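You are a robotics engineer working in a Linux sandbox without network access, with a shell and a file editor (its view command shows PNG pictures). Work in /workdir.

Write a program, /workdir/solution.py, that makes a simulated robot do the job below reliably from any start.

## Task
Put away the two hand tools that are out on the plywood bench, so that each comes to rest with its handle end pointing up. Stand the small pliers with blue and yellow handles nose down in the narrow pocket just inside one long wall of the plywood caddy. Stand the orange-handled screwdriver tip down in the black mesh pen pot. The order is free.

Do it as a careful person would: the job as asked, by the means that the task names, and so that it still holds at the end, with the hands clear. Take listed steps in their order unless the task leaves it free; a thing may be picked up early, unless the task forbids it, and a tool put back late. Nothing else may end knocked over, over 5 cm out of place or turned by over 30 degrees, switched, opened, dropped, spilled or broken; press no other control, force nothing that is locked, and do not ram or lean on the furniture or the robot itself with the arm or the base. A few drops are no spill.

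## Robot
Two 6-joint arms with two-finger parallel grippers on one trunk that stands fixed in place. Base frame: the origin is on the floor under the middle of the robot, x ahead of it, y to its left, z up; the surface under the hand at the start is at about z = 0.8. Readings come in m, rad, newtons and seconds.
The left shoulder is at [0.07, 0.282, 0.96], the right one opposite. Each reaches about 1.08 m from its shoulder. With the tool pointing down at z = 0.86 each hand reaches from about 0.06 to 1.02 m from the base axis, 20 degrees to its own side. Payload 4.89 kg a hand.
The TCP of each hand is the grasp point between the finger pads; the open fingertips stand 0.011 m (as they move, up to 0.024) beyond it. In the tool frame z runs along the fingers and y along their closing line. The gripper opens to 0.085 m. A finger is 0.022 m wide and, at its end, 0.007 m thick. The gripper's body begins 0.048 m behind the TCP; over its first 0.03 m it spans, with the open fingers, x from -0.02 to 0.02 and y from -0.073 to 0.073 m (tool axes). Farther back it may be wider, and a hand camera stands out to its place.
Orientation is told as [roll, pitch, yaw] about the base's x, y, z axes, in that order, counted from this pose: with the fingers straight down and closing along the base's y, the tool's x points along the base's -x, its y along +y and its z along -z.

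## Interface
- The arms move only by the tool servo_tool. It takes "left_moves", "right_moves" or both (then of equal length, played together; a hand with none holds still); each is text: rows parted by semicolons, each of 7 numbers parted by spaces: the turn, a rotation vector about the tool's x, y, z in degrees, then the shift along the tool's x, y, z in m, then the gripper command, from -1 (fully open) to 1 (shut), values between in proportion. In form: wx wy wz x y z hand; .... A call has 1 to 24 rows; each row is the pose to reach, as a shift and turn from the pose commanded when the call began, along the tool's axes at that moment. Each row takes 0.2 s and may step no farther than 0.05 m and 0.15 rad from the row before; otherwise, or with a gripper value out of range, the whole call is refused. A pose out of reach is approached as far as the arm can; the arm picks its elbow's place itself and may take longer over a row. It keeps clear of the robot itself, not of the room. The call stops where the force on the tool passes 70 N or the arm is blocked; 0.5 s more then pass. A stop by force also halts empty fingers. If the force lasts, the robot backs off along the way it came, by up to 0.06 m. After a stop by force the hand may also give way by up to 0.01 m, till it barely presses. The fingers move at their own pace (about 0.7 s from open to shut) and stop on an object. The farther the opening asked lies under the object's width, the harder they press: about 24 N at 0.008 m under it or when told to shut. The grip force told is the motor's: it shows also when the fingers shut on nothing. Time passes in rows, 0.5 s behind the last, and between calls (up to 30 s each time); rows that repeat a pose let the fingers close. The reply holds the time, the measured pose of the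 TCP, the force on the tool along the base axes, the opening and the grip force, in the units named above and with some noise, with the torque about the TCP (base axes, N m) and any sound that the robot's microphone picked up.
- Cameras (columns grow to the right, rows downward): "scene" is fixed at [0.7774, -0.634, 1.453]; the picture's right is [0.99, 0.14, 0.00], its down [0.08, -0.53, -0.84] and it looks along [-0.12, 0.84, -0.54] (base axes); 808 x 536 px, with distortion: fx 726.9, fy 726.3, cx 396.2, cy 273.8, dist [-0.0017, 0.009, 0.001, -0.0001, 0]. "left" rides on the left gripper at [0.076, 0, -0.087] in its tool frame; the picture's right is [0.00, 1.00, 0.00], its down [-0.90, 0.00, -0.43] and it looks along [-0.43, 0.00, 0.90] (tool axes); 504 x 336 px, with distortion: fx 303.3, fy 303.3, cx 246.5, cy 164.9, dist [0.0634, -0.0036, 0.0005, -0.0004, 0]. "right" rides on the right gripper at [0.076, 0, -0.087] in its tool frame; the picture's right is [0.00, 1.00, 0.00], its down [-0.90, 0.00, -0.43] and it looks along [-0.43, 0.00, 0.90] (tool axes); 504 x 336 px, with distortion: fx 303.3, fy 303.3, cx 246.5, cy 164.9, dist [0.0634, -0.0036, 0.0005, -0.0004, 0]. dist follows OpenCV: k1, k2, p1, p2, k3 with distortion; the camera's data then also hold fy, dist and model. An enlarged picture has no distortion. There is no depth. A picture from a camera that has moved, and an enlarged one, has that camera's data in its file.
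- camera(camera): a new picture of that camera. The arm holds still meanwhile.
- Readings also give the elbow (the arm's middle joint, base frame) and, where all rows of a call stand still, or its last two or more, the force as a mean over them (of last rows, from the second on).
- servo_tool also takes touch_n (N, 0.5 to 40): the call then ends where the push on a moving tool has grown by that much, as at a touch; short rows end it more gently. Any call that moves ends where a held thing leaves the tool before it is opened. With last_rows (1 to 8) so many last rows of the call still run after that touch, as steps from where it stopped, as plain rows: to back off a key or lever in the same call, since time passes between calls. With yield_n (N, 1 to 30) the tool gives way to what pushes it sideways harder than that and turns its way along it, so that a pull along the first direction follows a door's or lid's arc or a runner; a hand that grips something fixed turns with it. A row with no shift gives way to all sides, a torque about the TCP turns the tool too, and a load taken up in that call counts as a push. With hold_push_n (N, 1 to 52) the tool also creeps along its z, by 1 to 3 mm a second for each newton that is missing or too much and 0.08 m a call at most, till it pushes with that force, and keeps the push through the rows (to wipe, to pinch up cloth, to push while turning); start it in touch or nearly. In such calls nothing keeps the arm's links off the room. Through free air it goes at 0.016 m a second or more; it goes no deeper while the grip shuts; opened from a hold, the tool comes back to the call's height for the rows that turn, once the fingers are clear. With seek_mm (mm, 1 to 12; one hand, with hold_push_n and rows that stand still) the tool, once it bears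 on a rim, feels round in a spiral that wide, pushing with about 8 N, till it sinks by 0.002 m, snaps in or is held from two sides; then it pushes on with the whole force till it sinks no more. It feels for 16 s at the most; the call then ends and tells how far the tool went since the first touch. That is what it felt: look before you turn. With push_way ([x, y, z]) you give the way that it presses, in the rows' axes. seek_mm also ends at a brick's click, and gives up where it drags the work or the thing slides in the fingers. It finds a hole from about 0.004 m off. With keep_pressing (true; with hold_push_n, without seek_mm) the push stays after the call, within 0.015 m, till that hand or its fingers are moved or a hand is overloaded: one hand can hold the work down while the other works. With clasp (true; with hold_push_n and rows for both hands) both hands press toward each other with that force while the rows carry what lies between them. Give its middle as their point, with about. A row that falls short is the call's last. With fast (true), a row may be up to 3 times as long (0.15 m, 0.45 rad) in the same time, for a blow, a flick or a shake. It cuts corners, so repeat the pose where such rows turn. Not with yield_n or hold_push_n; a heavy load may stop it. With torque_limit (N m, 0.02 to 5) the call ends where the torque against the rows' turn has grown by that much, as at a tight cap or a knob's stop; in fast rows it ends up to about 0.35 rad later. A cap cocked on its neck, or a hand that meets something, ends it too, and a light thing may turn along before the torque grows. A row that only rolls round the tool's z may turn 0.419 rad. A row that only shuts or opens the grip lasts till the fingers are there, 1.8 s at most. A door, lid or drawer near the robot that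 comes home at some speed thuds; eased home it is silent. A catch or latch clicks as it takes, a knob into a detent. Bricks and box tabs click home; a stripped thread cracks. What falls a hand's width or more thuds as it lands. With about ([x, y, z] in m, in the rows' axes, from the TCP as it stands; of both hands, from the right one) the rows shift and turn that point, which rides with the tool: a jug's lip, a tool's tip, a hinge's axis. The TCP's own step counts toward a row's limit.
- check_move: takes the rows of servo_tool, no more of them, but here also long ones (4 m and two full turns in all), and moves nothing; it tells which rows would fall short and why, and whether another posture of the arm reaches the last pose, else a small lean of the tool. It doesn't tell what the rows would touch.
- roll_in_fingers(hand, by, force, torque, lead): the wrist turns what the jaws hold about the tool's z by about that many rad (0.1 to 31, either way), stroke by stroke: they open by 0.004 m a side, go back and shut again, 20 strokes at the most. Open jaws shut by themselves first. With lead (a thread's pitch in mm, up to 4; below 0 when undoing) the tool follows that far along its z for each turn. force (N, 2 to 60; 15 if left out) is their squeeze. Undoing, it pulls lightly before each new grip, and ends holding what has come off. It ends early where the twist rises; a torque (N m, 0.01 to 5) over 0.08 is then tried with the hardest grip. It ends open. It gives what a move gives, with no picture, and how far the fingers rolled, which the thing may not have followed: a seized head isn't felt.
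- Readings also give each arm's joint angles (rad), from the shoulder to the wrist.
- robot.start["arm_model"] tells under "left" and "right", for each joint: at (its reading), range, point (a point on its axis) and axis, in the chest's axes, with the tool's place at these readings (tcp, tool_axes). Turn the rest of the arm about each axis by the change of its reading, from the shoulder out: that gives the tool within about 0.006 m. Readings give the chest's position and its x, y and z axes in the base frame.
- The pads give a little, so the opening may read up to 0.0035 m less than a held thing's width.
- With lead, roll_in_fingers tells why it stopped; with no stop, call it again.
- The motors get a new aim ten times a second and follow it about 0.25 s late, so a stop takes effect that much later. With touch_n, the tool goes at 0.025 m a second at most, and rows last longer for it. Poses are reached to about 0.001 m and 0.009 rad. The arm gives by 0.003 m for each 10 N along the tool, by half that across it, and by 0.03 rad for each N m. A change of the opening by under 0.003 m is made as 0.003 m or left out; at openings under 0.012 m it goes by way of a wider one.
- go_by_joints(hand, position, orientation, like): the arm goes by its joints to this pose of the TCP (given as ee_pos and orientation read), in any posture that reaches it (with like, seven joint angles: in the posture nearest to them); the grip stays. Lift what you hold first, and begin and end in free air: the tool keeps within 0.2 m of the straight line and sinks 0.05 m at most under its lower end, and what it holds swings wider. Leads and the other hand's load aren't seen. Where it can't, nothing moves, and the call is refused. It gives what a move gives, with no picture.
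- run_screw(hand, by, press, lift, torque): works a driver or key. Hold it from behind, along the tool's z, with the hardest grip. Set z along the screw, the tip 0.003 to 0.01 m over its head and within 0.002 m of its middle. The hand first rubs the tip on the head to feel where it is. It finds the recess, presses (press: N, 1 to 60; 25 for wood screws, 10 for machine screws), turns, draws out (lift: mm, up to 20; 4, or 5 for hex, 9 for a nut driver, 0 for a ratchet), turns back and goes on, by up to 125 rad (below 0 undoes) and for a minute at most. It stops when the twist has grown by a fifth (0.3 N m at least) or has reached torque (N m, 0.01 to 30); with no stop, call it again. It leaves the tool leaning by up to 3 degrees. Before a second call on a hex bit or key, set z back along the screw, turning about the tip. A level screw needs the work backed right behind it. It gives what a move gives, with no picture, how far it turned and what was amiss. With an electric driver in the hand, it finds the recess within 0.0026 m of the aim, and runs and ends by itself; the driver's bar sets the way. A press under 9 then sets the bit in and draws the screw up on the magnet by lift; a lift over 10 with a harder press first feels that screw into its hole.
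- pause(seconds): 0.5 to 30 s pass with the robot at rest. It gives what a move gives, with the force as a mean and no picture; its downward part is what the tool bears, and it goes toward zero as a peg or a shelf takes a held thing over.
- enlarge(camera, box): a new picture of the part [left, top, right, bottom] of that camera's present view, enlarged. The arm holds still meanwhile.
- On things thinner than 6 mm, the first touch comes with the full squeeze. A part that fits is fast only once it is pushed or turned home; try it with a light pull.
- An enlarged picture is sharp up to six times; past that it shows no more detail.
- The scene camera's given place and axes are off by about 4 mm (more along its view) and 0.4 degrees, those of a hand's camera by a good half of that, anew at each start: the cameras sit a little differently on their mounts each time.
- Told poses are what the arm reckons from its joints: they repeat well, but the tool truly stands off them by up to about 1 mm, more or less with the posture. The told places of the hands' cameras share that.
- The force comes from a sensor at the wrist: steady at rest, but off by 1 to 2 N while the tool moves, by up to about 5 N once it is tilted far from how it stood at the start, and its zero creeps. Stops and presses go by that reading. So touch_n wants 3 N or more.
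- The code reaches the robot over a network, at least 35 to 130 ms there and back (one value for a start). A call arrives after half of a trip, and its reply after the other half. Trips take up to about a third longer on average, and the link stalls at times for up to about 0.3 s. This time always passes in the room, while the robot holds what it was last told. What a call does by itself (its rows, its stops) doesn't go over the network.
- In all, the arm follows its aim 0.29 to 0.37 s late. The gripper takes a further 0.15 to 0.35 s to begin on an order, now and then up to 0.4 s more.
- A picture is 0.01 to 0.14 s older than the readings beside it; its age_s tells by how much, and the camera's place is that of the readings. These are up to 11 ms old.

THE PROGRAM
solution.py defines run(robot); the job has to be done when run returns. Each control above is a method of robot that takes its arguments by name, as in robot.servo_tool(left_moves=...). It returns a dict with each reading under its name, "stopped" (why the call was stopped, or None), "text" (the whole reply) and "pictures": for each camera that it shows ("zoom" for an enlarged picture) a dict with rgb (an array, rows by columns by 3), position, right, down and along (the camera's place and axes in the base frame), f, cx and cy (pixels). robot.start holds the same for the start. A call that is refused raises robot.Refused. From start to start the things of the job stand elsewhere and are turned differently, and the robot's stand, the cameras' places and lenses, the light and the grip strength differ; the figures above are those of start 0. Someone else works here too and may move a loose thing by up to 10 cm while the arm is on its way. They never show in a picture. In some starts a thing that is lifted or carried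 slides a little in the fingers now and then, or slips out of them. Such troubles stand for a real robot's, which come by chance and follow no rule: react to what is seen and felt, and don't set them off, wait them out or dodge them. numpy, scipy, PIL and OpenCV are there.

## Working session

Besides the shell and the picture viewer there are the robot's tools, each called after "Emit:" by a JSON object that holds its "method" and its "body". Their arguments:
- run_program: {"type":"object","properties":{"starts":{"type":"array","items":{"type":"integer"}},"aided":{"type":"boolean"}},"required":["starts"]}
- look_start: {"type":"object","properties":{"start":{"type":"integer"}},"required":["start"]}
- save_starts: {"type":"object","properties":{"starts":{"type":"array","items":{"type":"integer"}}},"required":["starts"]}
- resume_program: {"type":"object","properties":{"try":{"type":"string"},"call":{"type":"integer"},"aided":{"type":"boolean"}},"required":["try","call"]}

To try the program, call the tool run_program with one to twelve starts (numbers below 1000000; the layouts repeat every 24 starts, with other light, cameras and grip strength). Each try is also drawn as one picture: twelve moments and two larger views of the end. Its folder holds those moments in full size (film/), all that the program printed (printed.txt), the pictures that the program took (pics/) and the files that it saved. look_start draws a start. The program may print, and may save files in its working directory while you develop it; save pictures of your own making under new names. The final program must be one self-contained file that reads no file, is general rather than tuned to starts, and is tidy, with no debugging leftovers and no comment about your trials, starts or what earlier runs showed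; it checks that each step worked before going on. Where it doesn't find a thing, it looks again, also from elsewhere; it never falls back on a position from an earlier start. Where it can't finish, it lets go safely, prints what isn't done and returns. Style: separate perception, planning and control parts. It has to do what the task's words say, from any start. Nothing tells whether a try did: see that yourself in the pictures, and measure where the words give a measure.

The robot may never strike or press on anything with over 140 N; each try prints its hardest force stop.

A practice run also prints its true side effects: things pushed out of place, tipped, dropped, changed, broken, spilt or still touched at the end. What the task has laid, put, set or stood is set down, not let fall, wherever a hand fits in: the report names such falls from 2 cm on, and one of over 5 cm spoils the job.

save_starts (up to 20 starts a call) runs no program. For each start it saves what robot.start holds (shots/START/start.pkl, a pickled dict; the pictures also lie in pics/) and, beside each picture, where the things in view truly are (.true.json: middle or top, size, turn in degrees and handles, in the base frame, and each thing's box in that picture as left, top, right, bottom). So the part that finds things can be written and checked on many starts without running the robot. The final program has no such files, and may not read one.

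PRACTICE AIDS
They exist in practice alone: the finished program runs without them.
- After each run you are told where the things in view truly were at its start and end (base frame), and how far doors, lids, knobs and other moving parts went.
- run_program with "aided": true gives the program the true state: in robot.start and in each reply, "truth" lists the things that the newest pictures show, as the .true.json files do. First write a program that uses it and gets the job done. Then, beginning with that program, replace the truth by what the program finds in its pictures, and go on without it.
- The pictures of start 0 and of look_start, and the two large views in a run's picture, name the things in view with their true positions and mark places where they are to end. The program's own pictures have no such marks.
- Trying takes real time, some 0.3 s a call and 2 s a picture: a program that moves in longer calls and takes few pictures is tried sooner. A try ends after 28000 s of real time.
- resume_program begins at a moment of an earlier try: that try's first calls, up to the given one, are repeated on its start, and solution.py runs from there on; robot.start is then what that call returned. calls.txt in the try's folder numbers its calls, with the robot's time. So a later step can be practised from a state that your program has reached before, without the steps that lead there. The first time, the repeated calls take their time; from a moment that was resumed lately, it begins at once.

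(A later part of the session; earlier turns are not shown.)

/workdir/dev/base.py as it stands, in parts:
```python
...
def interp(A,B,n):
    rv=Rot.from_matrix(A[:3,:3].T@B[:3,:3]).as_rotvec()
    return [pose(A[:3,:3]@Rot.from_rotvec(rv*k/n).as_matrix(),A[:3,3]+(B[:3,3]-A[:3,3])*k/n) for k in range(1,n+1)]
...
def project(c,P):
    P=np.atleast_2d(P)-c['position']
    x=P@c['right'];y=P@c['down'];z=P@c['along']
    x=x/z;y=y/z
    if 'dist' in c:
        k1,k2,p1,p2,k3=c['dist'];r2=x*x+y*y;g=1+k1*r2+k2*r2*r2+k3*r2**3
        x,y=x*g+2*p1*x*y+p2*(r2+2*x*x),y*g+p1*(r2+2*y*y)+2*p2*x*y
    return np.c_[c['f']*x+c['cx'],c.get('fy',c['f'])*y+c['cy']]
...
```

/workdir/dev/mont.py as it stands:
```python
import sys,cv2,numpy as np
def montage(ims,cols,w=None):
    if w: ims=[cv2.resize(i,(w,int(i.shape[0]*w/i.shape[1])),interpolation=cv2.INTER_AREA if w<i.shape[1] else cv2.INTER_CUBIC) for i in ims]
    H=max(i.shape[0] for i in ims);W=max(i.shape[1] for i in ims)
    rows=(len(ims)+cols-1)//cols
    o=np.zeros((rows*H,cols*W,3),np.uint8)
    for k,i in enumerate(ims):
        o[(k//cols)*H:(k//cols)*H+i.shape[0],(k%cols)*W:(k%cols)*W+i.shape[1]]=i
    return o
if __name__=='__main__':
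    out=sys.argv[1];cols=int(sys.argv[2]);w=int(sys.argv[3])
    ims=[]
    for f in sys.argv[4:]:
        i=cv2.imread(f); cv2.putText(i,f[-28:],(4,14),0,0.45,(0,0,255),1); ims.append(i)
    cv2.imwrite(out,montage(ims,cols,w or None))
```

View /workdir/dev/m1.png

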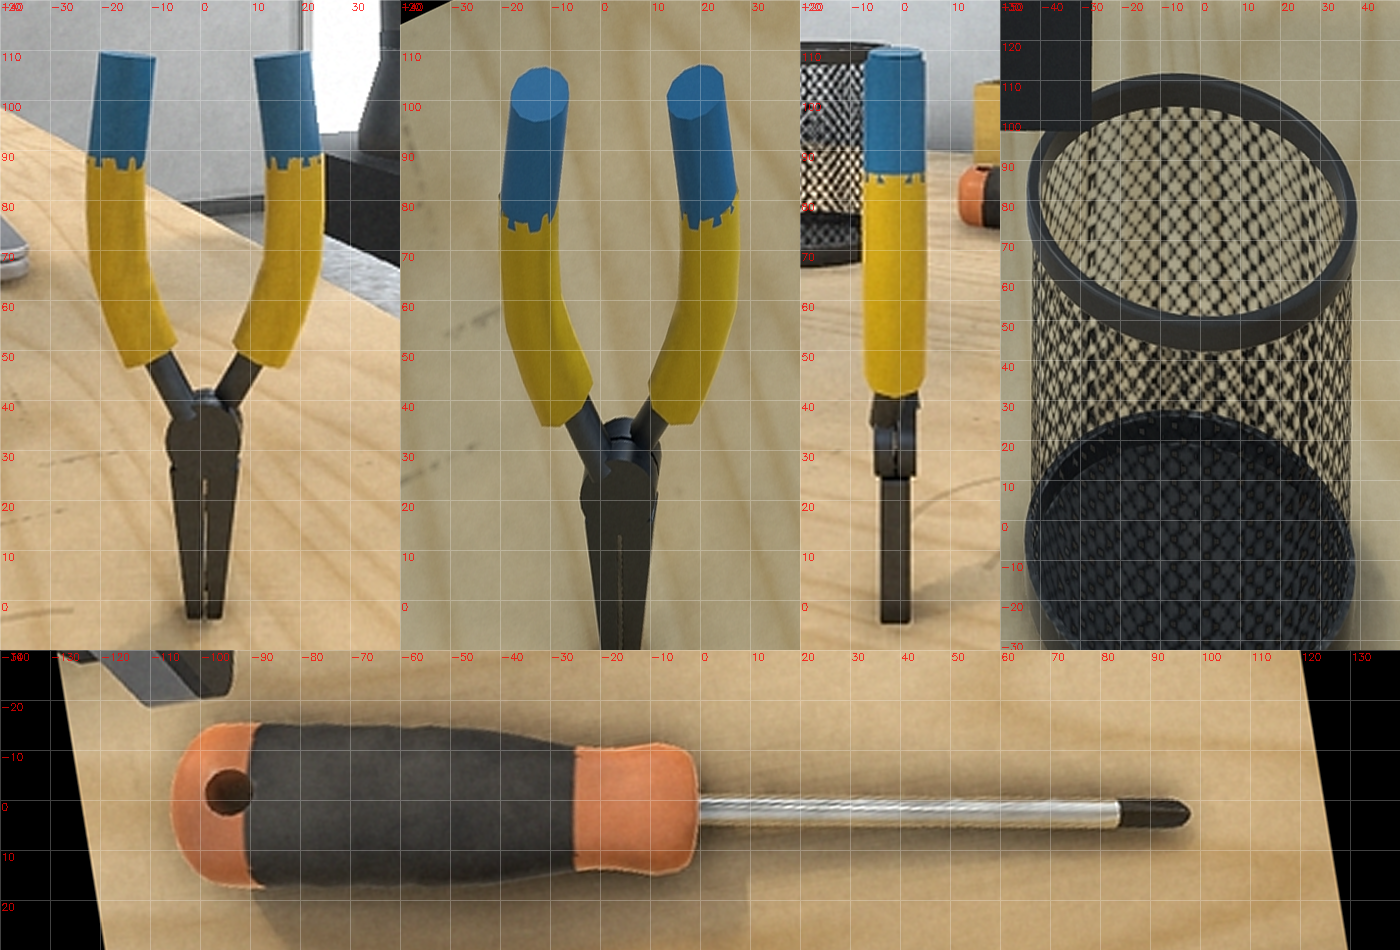

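View /workdir/dev/m2.png

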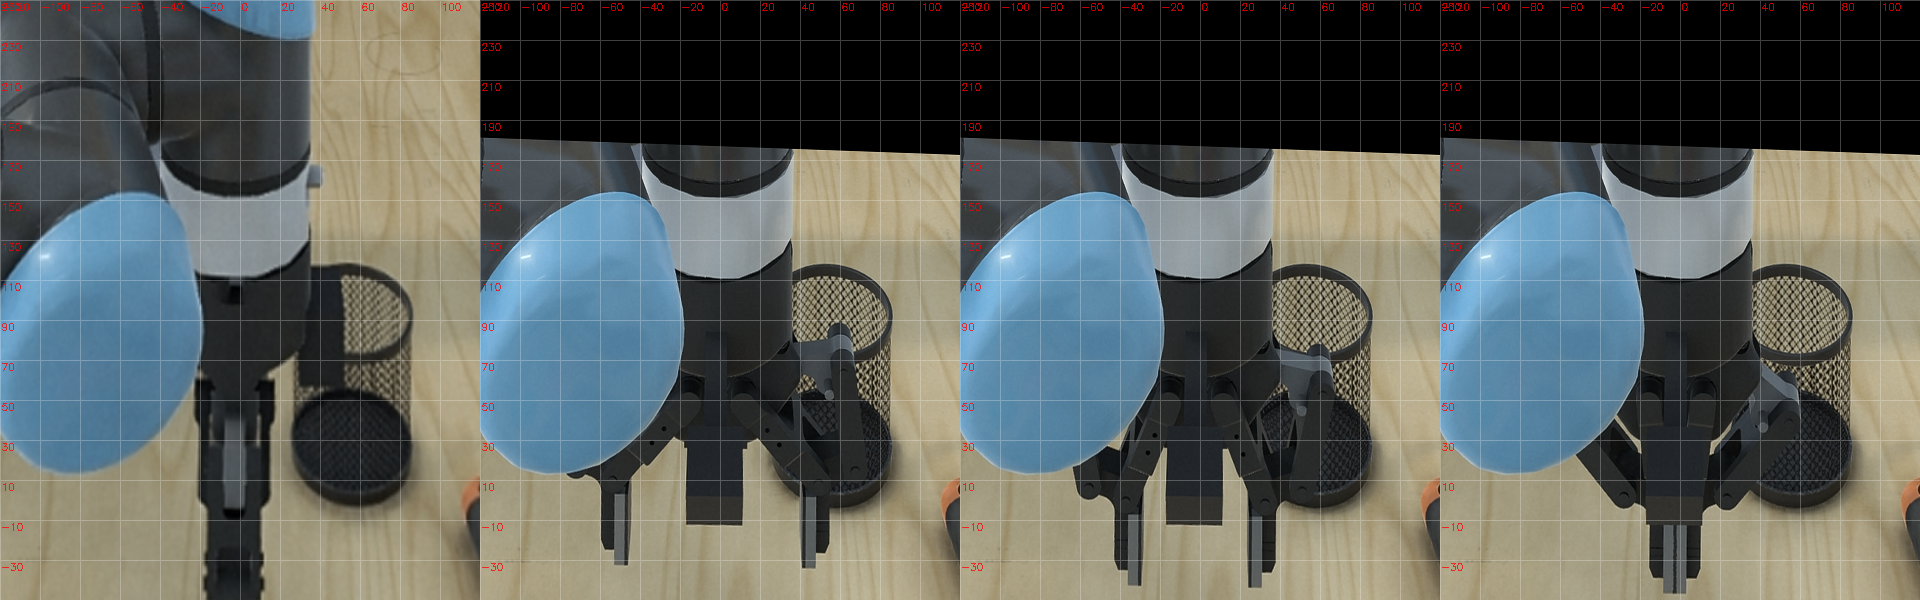

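```bash
cd /workdir; mkdir -p src; cat > src/a_geometry.py <<'E'
"""Put the pliers into the caddy's narrow pocket and the screwdriver into the pen pot.

The file has four parts: shared geometry and the things' shapes, perception, planning and control.
Poses are 4 x 4 matrices in the base frame; lengths are in m and angles in rad.
"""
import itertools
from dataclasses import dataclass, field

import cv2
import numpy as np
from scipy import ndimage
from scipy.spatial import cKDTree
from scipy.spatial.transform import Rotation

# ======================================================================================
# Geometry and shapes
# ======================================================================================

X, Y, Z = np.eye(3)
DEG = np.pi / 180
BENCH_Z = 0.8
HANDS = ("left", "right")
TOOL_DOWN = np.diag([-1.0, 1.0, -1.0])


def unit(v):
    v = np.asarray(v, float)
    return v / np.maximum(np.linalg.norm(v, axis=-1, keepdims=True), 1e-12)


def dot(a, b):
    return np.sum(a * b, axis=-1)


def make_pose(rotation=np.eye(3), place=np.zeros(3)):
    rotation, place = np.asarray(rotation, float), np.asarray(place, float)
    pose = np.zeros(np.broadcast_shapes(rotation.shape[:-2], place.shape[:-1]) + (4, 4))
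    pose[..., :3, :3], pose[..., :3, 3], pose[..., 3, 3] = rotation, place, 1
    return pose


def rotation_of(vector):
    vector = np.asarray(vector, float)
    return Rotation.from_rotvec(vector.reshape(-1, 3)).as_matrix().reshape(vector.shape + (3,))


def rotation_vector(pose):
    return Rotation.from_matrix(pose[..., :3, :3]).as_rotvec()


def shift(vector):
    return make_pose(place=vector)


def turn(axis, angle):
    return make_pose(rotation_of(np.asarray(angle, float)[..., None] * axis))


def inverse(pose):
    return np.linalg.inv(pose)


def transform(pose, points):
    """Points (M, 3) under one pose or under a stack of poses."""
    return points @ np.swapaxes(pose[..., :3, :3], -1, -2) + pose[..., None, :3, 3]


def gap_between(a, b):
    """Distance and angle between two poses."""
    step = inverse(a) @ b
    return np.linalg.norm(step[..., :3, 3], axis=-1), np.linalg.norm(rotation_vector(step), axis=-1)


def signed_angle(a, b, axis):
    return np.arctan2(dot(np.cross(a, b), axis), dot(a, b) - dot(a, axis) * dot(b, axis))


def along(points, spacing):
    """Rows spread along a polyline whose first three columns are places."""
    points = np.asarray(points, float)
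    length = np.r_[0, np.cumsum(np.linalg.norm(np.diff(points[:, :3], axis=0), axis=1))]
    stops = np.linspace(0, length[-1], max(2, int(np.ceil(length[-1] / spacing)) + 1))
    return np.stack([np.interp(stops, length, column) for column in points.T], axis=1)


def circle(radius, z, count):
    angle = np.arange(count) * 2 * np.pi / count
    return np.c_[radius * np.cos(angle), radius * np.sin(angle), np.full(count, z)]


def lattice(*axes):
    return np.stack(np.meshgrid(*axes, indexing="ij"), axis=-1).reshape(-1, len(axes))


# A tool's frame has its origin at the working end and z toward the handle end; the pliers open
# along y. Tools are made of round parts: (colour, rows of x, y, z, radius).
PLIERS_PARTS = [("dark", [(0, 0, 0.002, 0.0035), (0, 0, 0.036, 0.0055)])] + [
    part for s in (-1, 1) for part in (
        ("dark", [(0, s * 0.0042, 0.0425, 0.003), (0, s * 0.0092, 0.0515, 0.003)]),
        ("yellow", [(0, s * 0.0105, 0.0525, 0.006), (0, s * 0.0158, 0.0665, 0.006),
                    (0, s * 0.0178, 0.078, 0.006), (0, s * 0.0179, 0.0905, 0.006)]),
        ("blue", [(0, s * 0.0178, 0.0905, 0.0058), (0, s * 0.0155, 0.1125, 0.0057)]))]
SCREWDRIVER_PARTS = [
    ("dark", [(0, 0, 0.002, 0.0027), (0, 0, 0.014, 0.0027)]),
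    ("steel", [(0, 0, 0.014, 0.003), (0, 0, 0.098, 0.003)]),
    ("orange", [(0, 0, 0.100, 0.0115), (0, 0, 0.106, 0.0132), (0, 0, 0.122, 0.0124)]),
    ("dark", [(0, 0, 0.123, 0.0127), (0, 0, 0.148, 0.0158), (0, 0, 0.186, 0.0163)]),
    ("orange", [(0, 0, 0.187, 0.0163), (0, 0, 0.196, 0.0143), (0, 0, 0.201, 0.009)])]

# The pot's origin is the middle of its foot.
POT_RADIUS, POT_INNER_RADIUS, POT_HEIGHT, POT_FLOOR = 0.040, 0.037, 0.098, 0.006

# The caddy's origin is on the bench under the middle of the narrow pocket, with x toward the far
# long wall. A coiled lead stands on edge in the slot beside the pocket.
CADDY_HEIGHT, CADDY_FLOOR, CADDY_PLY = 0.066, 0.004, 0.0036
CADDY_X, CADDY_Y = (-0.0116, 0.1254), (-0.118, 0.182)
POCKET_HALF = (0.008, 0.025)
CADDY_DIVIDERS_Y = (-0.0485, -0.0268, 0.0268)
LEAD_CENTRE, LEAD_RADIUS, LEAD_THICKNESS = (0.056, -0.038, 0.066), 0.0555, 0.012


def spheres_of(parts, spacing=0.004):
    """Rows of x, y, z, radius that fill round parts."""
    return np.vstack([along(rows, spacing) for _, rows in parts])


def with_radius(points, radius):
    return np.c_[points, np.full(len(points), radius)]
E
cat > src/c_planning.py <<'E'


# ======================================================================================
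# Planning
# ======================================================================================

def fingertip_reach(opening):
    """How far the fingertips stand beyond the TCP."""
    return float(np.interp(opening, [0, 0.03, 0.05, 0.07, 0.085], [0.024, 0.0235, 0.0213, 0.0168, 0.011]))


def hand_spheres(opening):
    """Spheres in the tool frame that cover the fingers, the gripper's body and the camera."""
    half, tip = opening / 2, fingertip_reach(opening)
    rows = [along([(0, 0, -0.092, 0.041), (0, 0, -0.15, 0.041)], 0.02),
            along([(0.035, 0, -0.125, 0.012), (0.075, 0, -0.107, 0.012)], 0.02),
            [(0.083, 0, -0.102, 0.026), (-0.038, 0, -0.095, 0.022), (-0.038, 0, -0.118, 0.022)]]
    for s in (-1, 1):
        pad = lattice([-0.007, 0, 0.007], [s * (half + 0.0035)], [tip - 0.004])
        back = lattice([-0.005, 0.005], [s * (half + 0.0065)], tip - np.array([0.013, 0.022, 0.031]))
        rows += [with_radius(pad, 0.0042), with_radius(back, 0.007)]
        for x in (-0.007, 0.007):
            rows += [along([(x, s * (half + 0.018), tip - 0.047, 0.014), (x, s * 0.056, tip - 0.1, 0.014)], 0.018),
                     along([(x, s * (half + 0.012), tip - 0.05, 0.013), (x, s * 0.015, -0.066, 0.014)], 0.02)[1:]]
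    return np.vstack(rows)


class Arm:
    """Kinematics of one arm, in the posture family that it starts in."""

    def __init__(self, start, hand):
        model = start["arm_model"][hand]
        self.joints = [i for i, (low, high) in enumerate(model["range"]) if low < high]
        chest = make_pose(np.transpose(start["chest axes"]), start["chest position"])
        self.at = np.array(model["at"])[self.joints]
        self.limits = np.array(model["range"])[self.joints]
        self.points = transform(chest, np.array(model["point"])[self.joints])
        self.axes = unit(np.array(model["axis"])[self.joints] @ chest[:3, :3].T)
        self.home = read_pose(start, hand)
        _, shoulder, elbow, wrist1, wrist2, flange = self.points
        self.wrist = wrist2 + self.axes[4] * dot(flange - wrist2, self.axes[4])
        inward = self.axes[1] * dot(shoulder - elbow, self.axes[1])
        links = [(1, shoulder, elbow + inward, 0.062), (2, elbow, wrist1, 0.05),
                 (3, wrist1 - 0.015 * unit(wrist2 - wrist1), wrist2, 0.046),
                 (4, wrist2 - 0.015 * unit(self.wrist - wrist2), self.wrist, 0.046),
                 (4, self.wrist + 0.015 * unit(self.wrist - flange), flange, 0.044)]
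        self.links = [(joint, with_radius(along([a, b], 0.04), radius)) for joint, a, b, radius in links]

    def link_poses(self, q):
        """For postures (N, 6), each link's displacement from the start posture."""
        poses, total = [], np.eye(4)
        for axis, point, angle in zip(self.axes, self.points, (q - self.at).T):
            total = total @ shift(point) @ turn(axis, angle) @ shift(-point)
            poses.append(total)
        return poses

    def tool_poses(self, q):
        return self.link_poses(q)[-1] @ self.home

    def spheres(self, q):
        """Centres (N, M, 3) and radii of the spheres that cover the arm, and the joint that carries each."""
        poses = self.link_poses(q)
        centres = np.concatenate([transform(poses[joint], rows[:, :3]) for joint, rows in self.links], axis=1)
        radii = np.concatenate([rows[:, 3] for _, rows in self.links])
        return centres, radii, np.concatenate([np.full(len(rows), joint) for joint, rows in self.links])

    def postures(self, poses):
        """Joint angles (N, 6) for tool poses (N, 4, 4), and which of them are usable."""
        base, shoulder, elbow, wrist1 = self.points[:4]
        lift, bend, roll = self.axes[1], self.axes[4], self.axes[5]
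        moved = poses @ inverse(self.home)
        wrist = transform(moved, self.wrist[None])[:, 0]

        def plane_angle(point):
            reach = point - base
            offset = dot(self.wrist - base, lift) / np.hypot(reach[..., 0], reach[..., 1])
            return np.arctan2(reach[..., 1], reach[..., 0]) + np.arccos(np.clip(offset, -1, 1))

        def in_plane(v):
            return v - lift * dot(v, lift)[..., None]

        pan = plane_angle(wrist) - plane_angle(self.wrist)
        unpanned = shift(base) @ turn(Z, -pan) @ shift(-base) @ moved
        wrist, new_roll = transform(unpanned, self.wrist[None])[:, 0], unpanned[:, :3, :3] @ roll
        new_bend = unit(np.cross(lift, new_roll)) * np.sign(dot(bend, np.cross(lift, roll)))
        pitch = signed_angle(bend, new_bend, lift)
        pitched = rotation_of(pitch[:, None] * lift)
        upper, fore = in_plane(elbow - shoulder), in_plane(wrist1 - elbow)
        goal = in_plane(wrist - pitched @ (self.wrist - wrist1) - shoulder)
        cosine = (dot(goal, goal) - upper @ upper - fore @ fore) / (2 * np.linalg.norm(upper) * np.linalg.norm(fore))
        start_fold = signed_angle(upper, fore, lift)
        fold = np.sign(start_fold) * np.arccos(np.clip(cosine, -1, 1)) - start_fold
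        rise = signed_angle(upper + rotation_of(fold[:, None] * lift) @ fore, goal, lift)
        q = self.at + np.c_[pan * self.axes[0, 2], rise, fold, (pitch - rise - fold) * dot(self.axes[3], lift),
                            signed_angle(pitched @ roll, new_roll, new_bend),
                            -signed_angle(bend, np.einsum("nij,ni->nj", unpanned[:, :3, :3], new_bend), roll)]
        middle = self.limits.mean(axis=1)
        q = (q - middle + np.pi) % (2 * np.pi) - np.pi + middle
        inside = np.all((q > self.limits[:, 0] + 0.04) & (q < self.limits[:, 1] - 0.04), axis=1)
        regular = (cosine < np.cos(0.2)) & (np.abs(dot(new_roll, lift)) < np.cos(0.3))
        return q, inside & regular
E
cat > dev/t_kin.py <<'E'
import pickle,sys
src=open('src/a_geometry.py').read()+'''
def read_pose(r,h): return make_pose(Rotation.from_euler("xyz",r[h+"_orientation"]).as_matrix()@TOOL_DOWN,r[h+"_ee_pos"])
'''+open('src/c_planning.py').read()
exec(src)
sys.path.insert(0,'dev')
from base import project
from mont import montage
st=pickle.load(open('shots/4/start.pkl','rb'))
np.set_printoptions(precision=4,suppress=True)
for h in HANDS:
    a=Arm(st,h)
    rng=np.random.default_rng(0)
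    q=rng.uniform([-1,-0.5,0.3,0,0.4,-3],[1,1.5,2.6,4,2.7,3],(1000,6))
    q2,ok=a.postures(a.tool_poses(q));e=np.abs(q2-q).max(1)
    print(h,ok.mean(),np.median(e),(e<0.02).mean())
a=Arm(st,'left')
for n in ['g0','g1','p0','p1','s0']:
    r=pickle.load(open(f'runs/005_start4/{n}.pkl','rb'))
    print(a.postures(read_pose(r,'left')[None]),r['left_joint angles'])
ims=[]
def draw(r,st):
    c=r['pictures']['scene'];im=np.ascontiguousarray(c['rgb'][...,::-1])
    for h in HANDS:
        a=Arm(st,h);q=np.array(r[h+'_joint angles'])[a.joints][None]
        C,R,_=a.spheres(q);hs=hand_spheres(r[h+'_opening'])
        C=np.vstack([C[0],transform(read_pose(r,h),hs[:,:3])]);R=np.r_[R,hs[:,3]]
        d=(C-c['position'])@c['along'];m=np.zeros(im.shape[:2],np.uint8)
        for (u,v),rr,dd in zip(project(c,C),R,d):
            if dd>0.1: cv2.circle(m,(int(u),int(v)),int(rr*c['f']/dd),255,-1)
        cv2.drawContours(im,cv2.findContours(m,cv2.RETR_LIST,cv2.CHAIN_APPROX_NONE)[0],-1,(0,0,255),1)
    return im
for s in [3,16,17]:
    st=pickle.load(open(f'shots/{s}/start.pkl','rb'));ims.append(draw(st,st))
ims.append(draw(pickle.load(open('runs/004_start2/c.pkl','rb')),pickle.load(open('shots/2/start.pkl','rb'))))
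cv2.imwrite('dev/m1.png',montage(ims,2))
E
python3 dev/t_kin.py
```

```text
left 0.988 4.8526337767862415e-05 0.961
right 0.988 6.665617086909492e-05 0.961Traceback (most recent call last):
  File "/workdir/dev/t_kin.py", line 20, in <module>
    print(a.postures(read_pose(r,'left')[None]),r['left_joint angles'])
                     ~~~~~~~~~^^^^^^^^^^
  File "<string>", line 130, in read_pose
KeyError: 'left_orientation'
```

View /workdir/dev/m1.png

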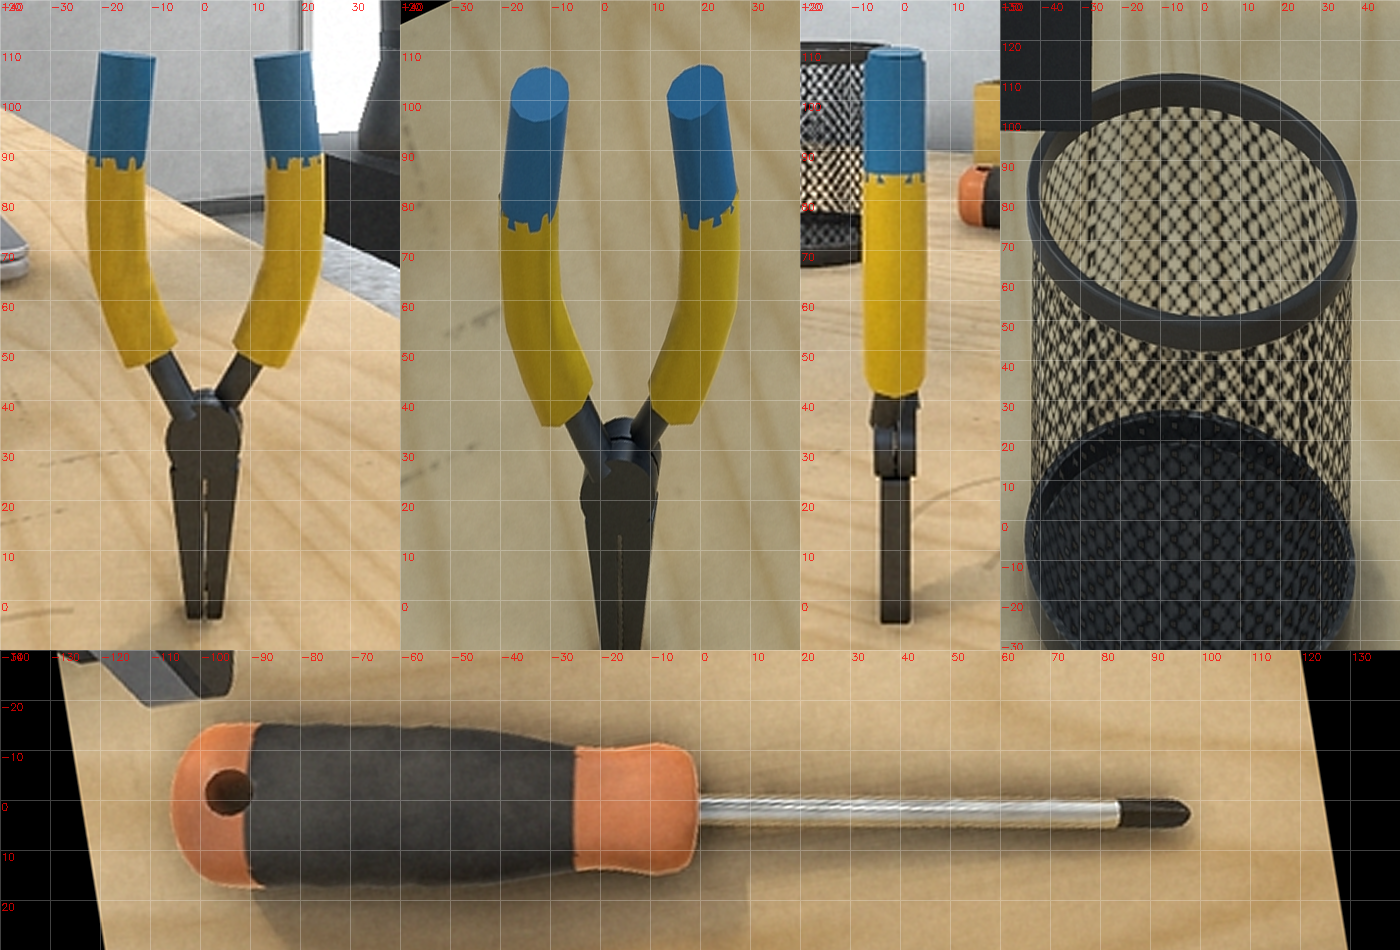

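```bash
cd /workdir; python3 - <<'E'
s=open('dev/t_kin.py').read()
a=s.index("for n in ['g0'");b=s.index("ims=[]")
s=s[:a]+'''
q=np.array([[0.367, 0.696, 1.288, 2.4, 1.724, -2.805],[-0.056, 0.248,1.988, 1.752, 0.899, -2.267],[0.44, 0.077, 2.724, 3.595, 1.546, -0.023]])
T=a.tool_poses(q);print(T[:,:3,3]);print(a.postures(T))
print(pickle.load(open('runs/004_start2/c.pkl','rb')).keys())
'''+s[b:]
s=s.replace("ims.append(draw(pickle.load(open('runs/004_start2/c.pkl','rb')),pickle.load(open('shots/2/start.pkl','rb'))))","""st=pickle.load(open('shots/2/start.pkl','rb'));r=dict(st);r['pictures']=pickle.load(open('runs/004_start2/c.pkl','rb'))['pictures']
r['left_joint angles']=[0.361, 0.843, 0.0, 0.981, 2.393, 1.772, -2.843];r['left_ee_pos']=[0.88,0.018,1.0];r['left_orientation']=[0,0.6,np.pi]
ims.append(draw(r,st))""")
open('dev/t_kin.py','w').write(s)
E
python3 dev/t_kin.py
```

```text
left 0.988 4.8526337767862415e-05 0.961
right 0.988 6.665617086909492e-05 0.961
[[0.7903 0.0349 0.9502]
 [0.4885 0.1585 0.9159]
 [0.3683 0.1202 0.9159]]
(array([[ 0.367 ,  0.696 ,  1.288 ,  2.3999,  1.724 , -2.805 ],
       [-0.056 ,  0.248 ,  1.9879,  1.752 ,  0.899 , -2.267 ],
       [ 0.44  ,  0.077 ,  2.724 ,  3.595 ,  1.546 , -0.023 ]]), array([ True,  True,  True]))
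dict_keys(['stopped', 'text', 'taken', 'truth', 'pictures'])
```

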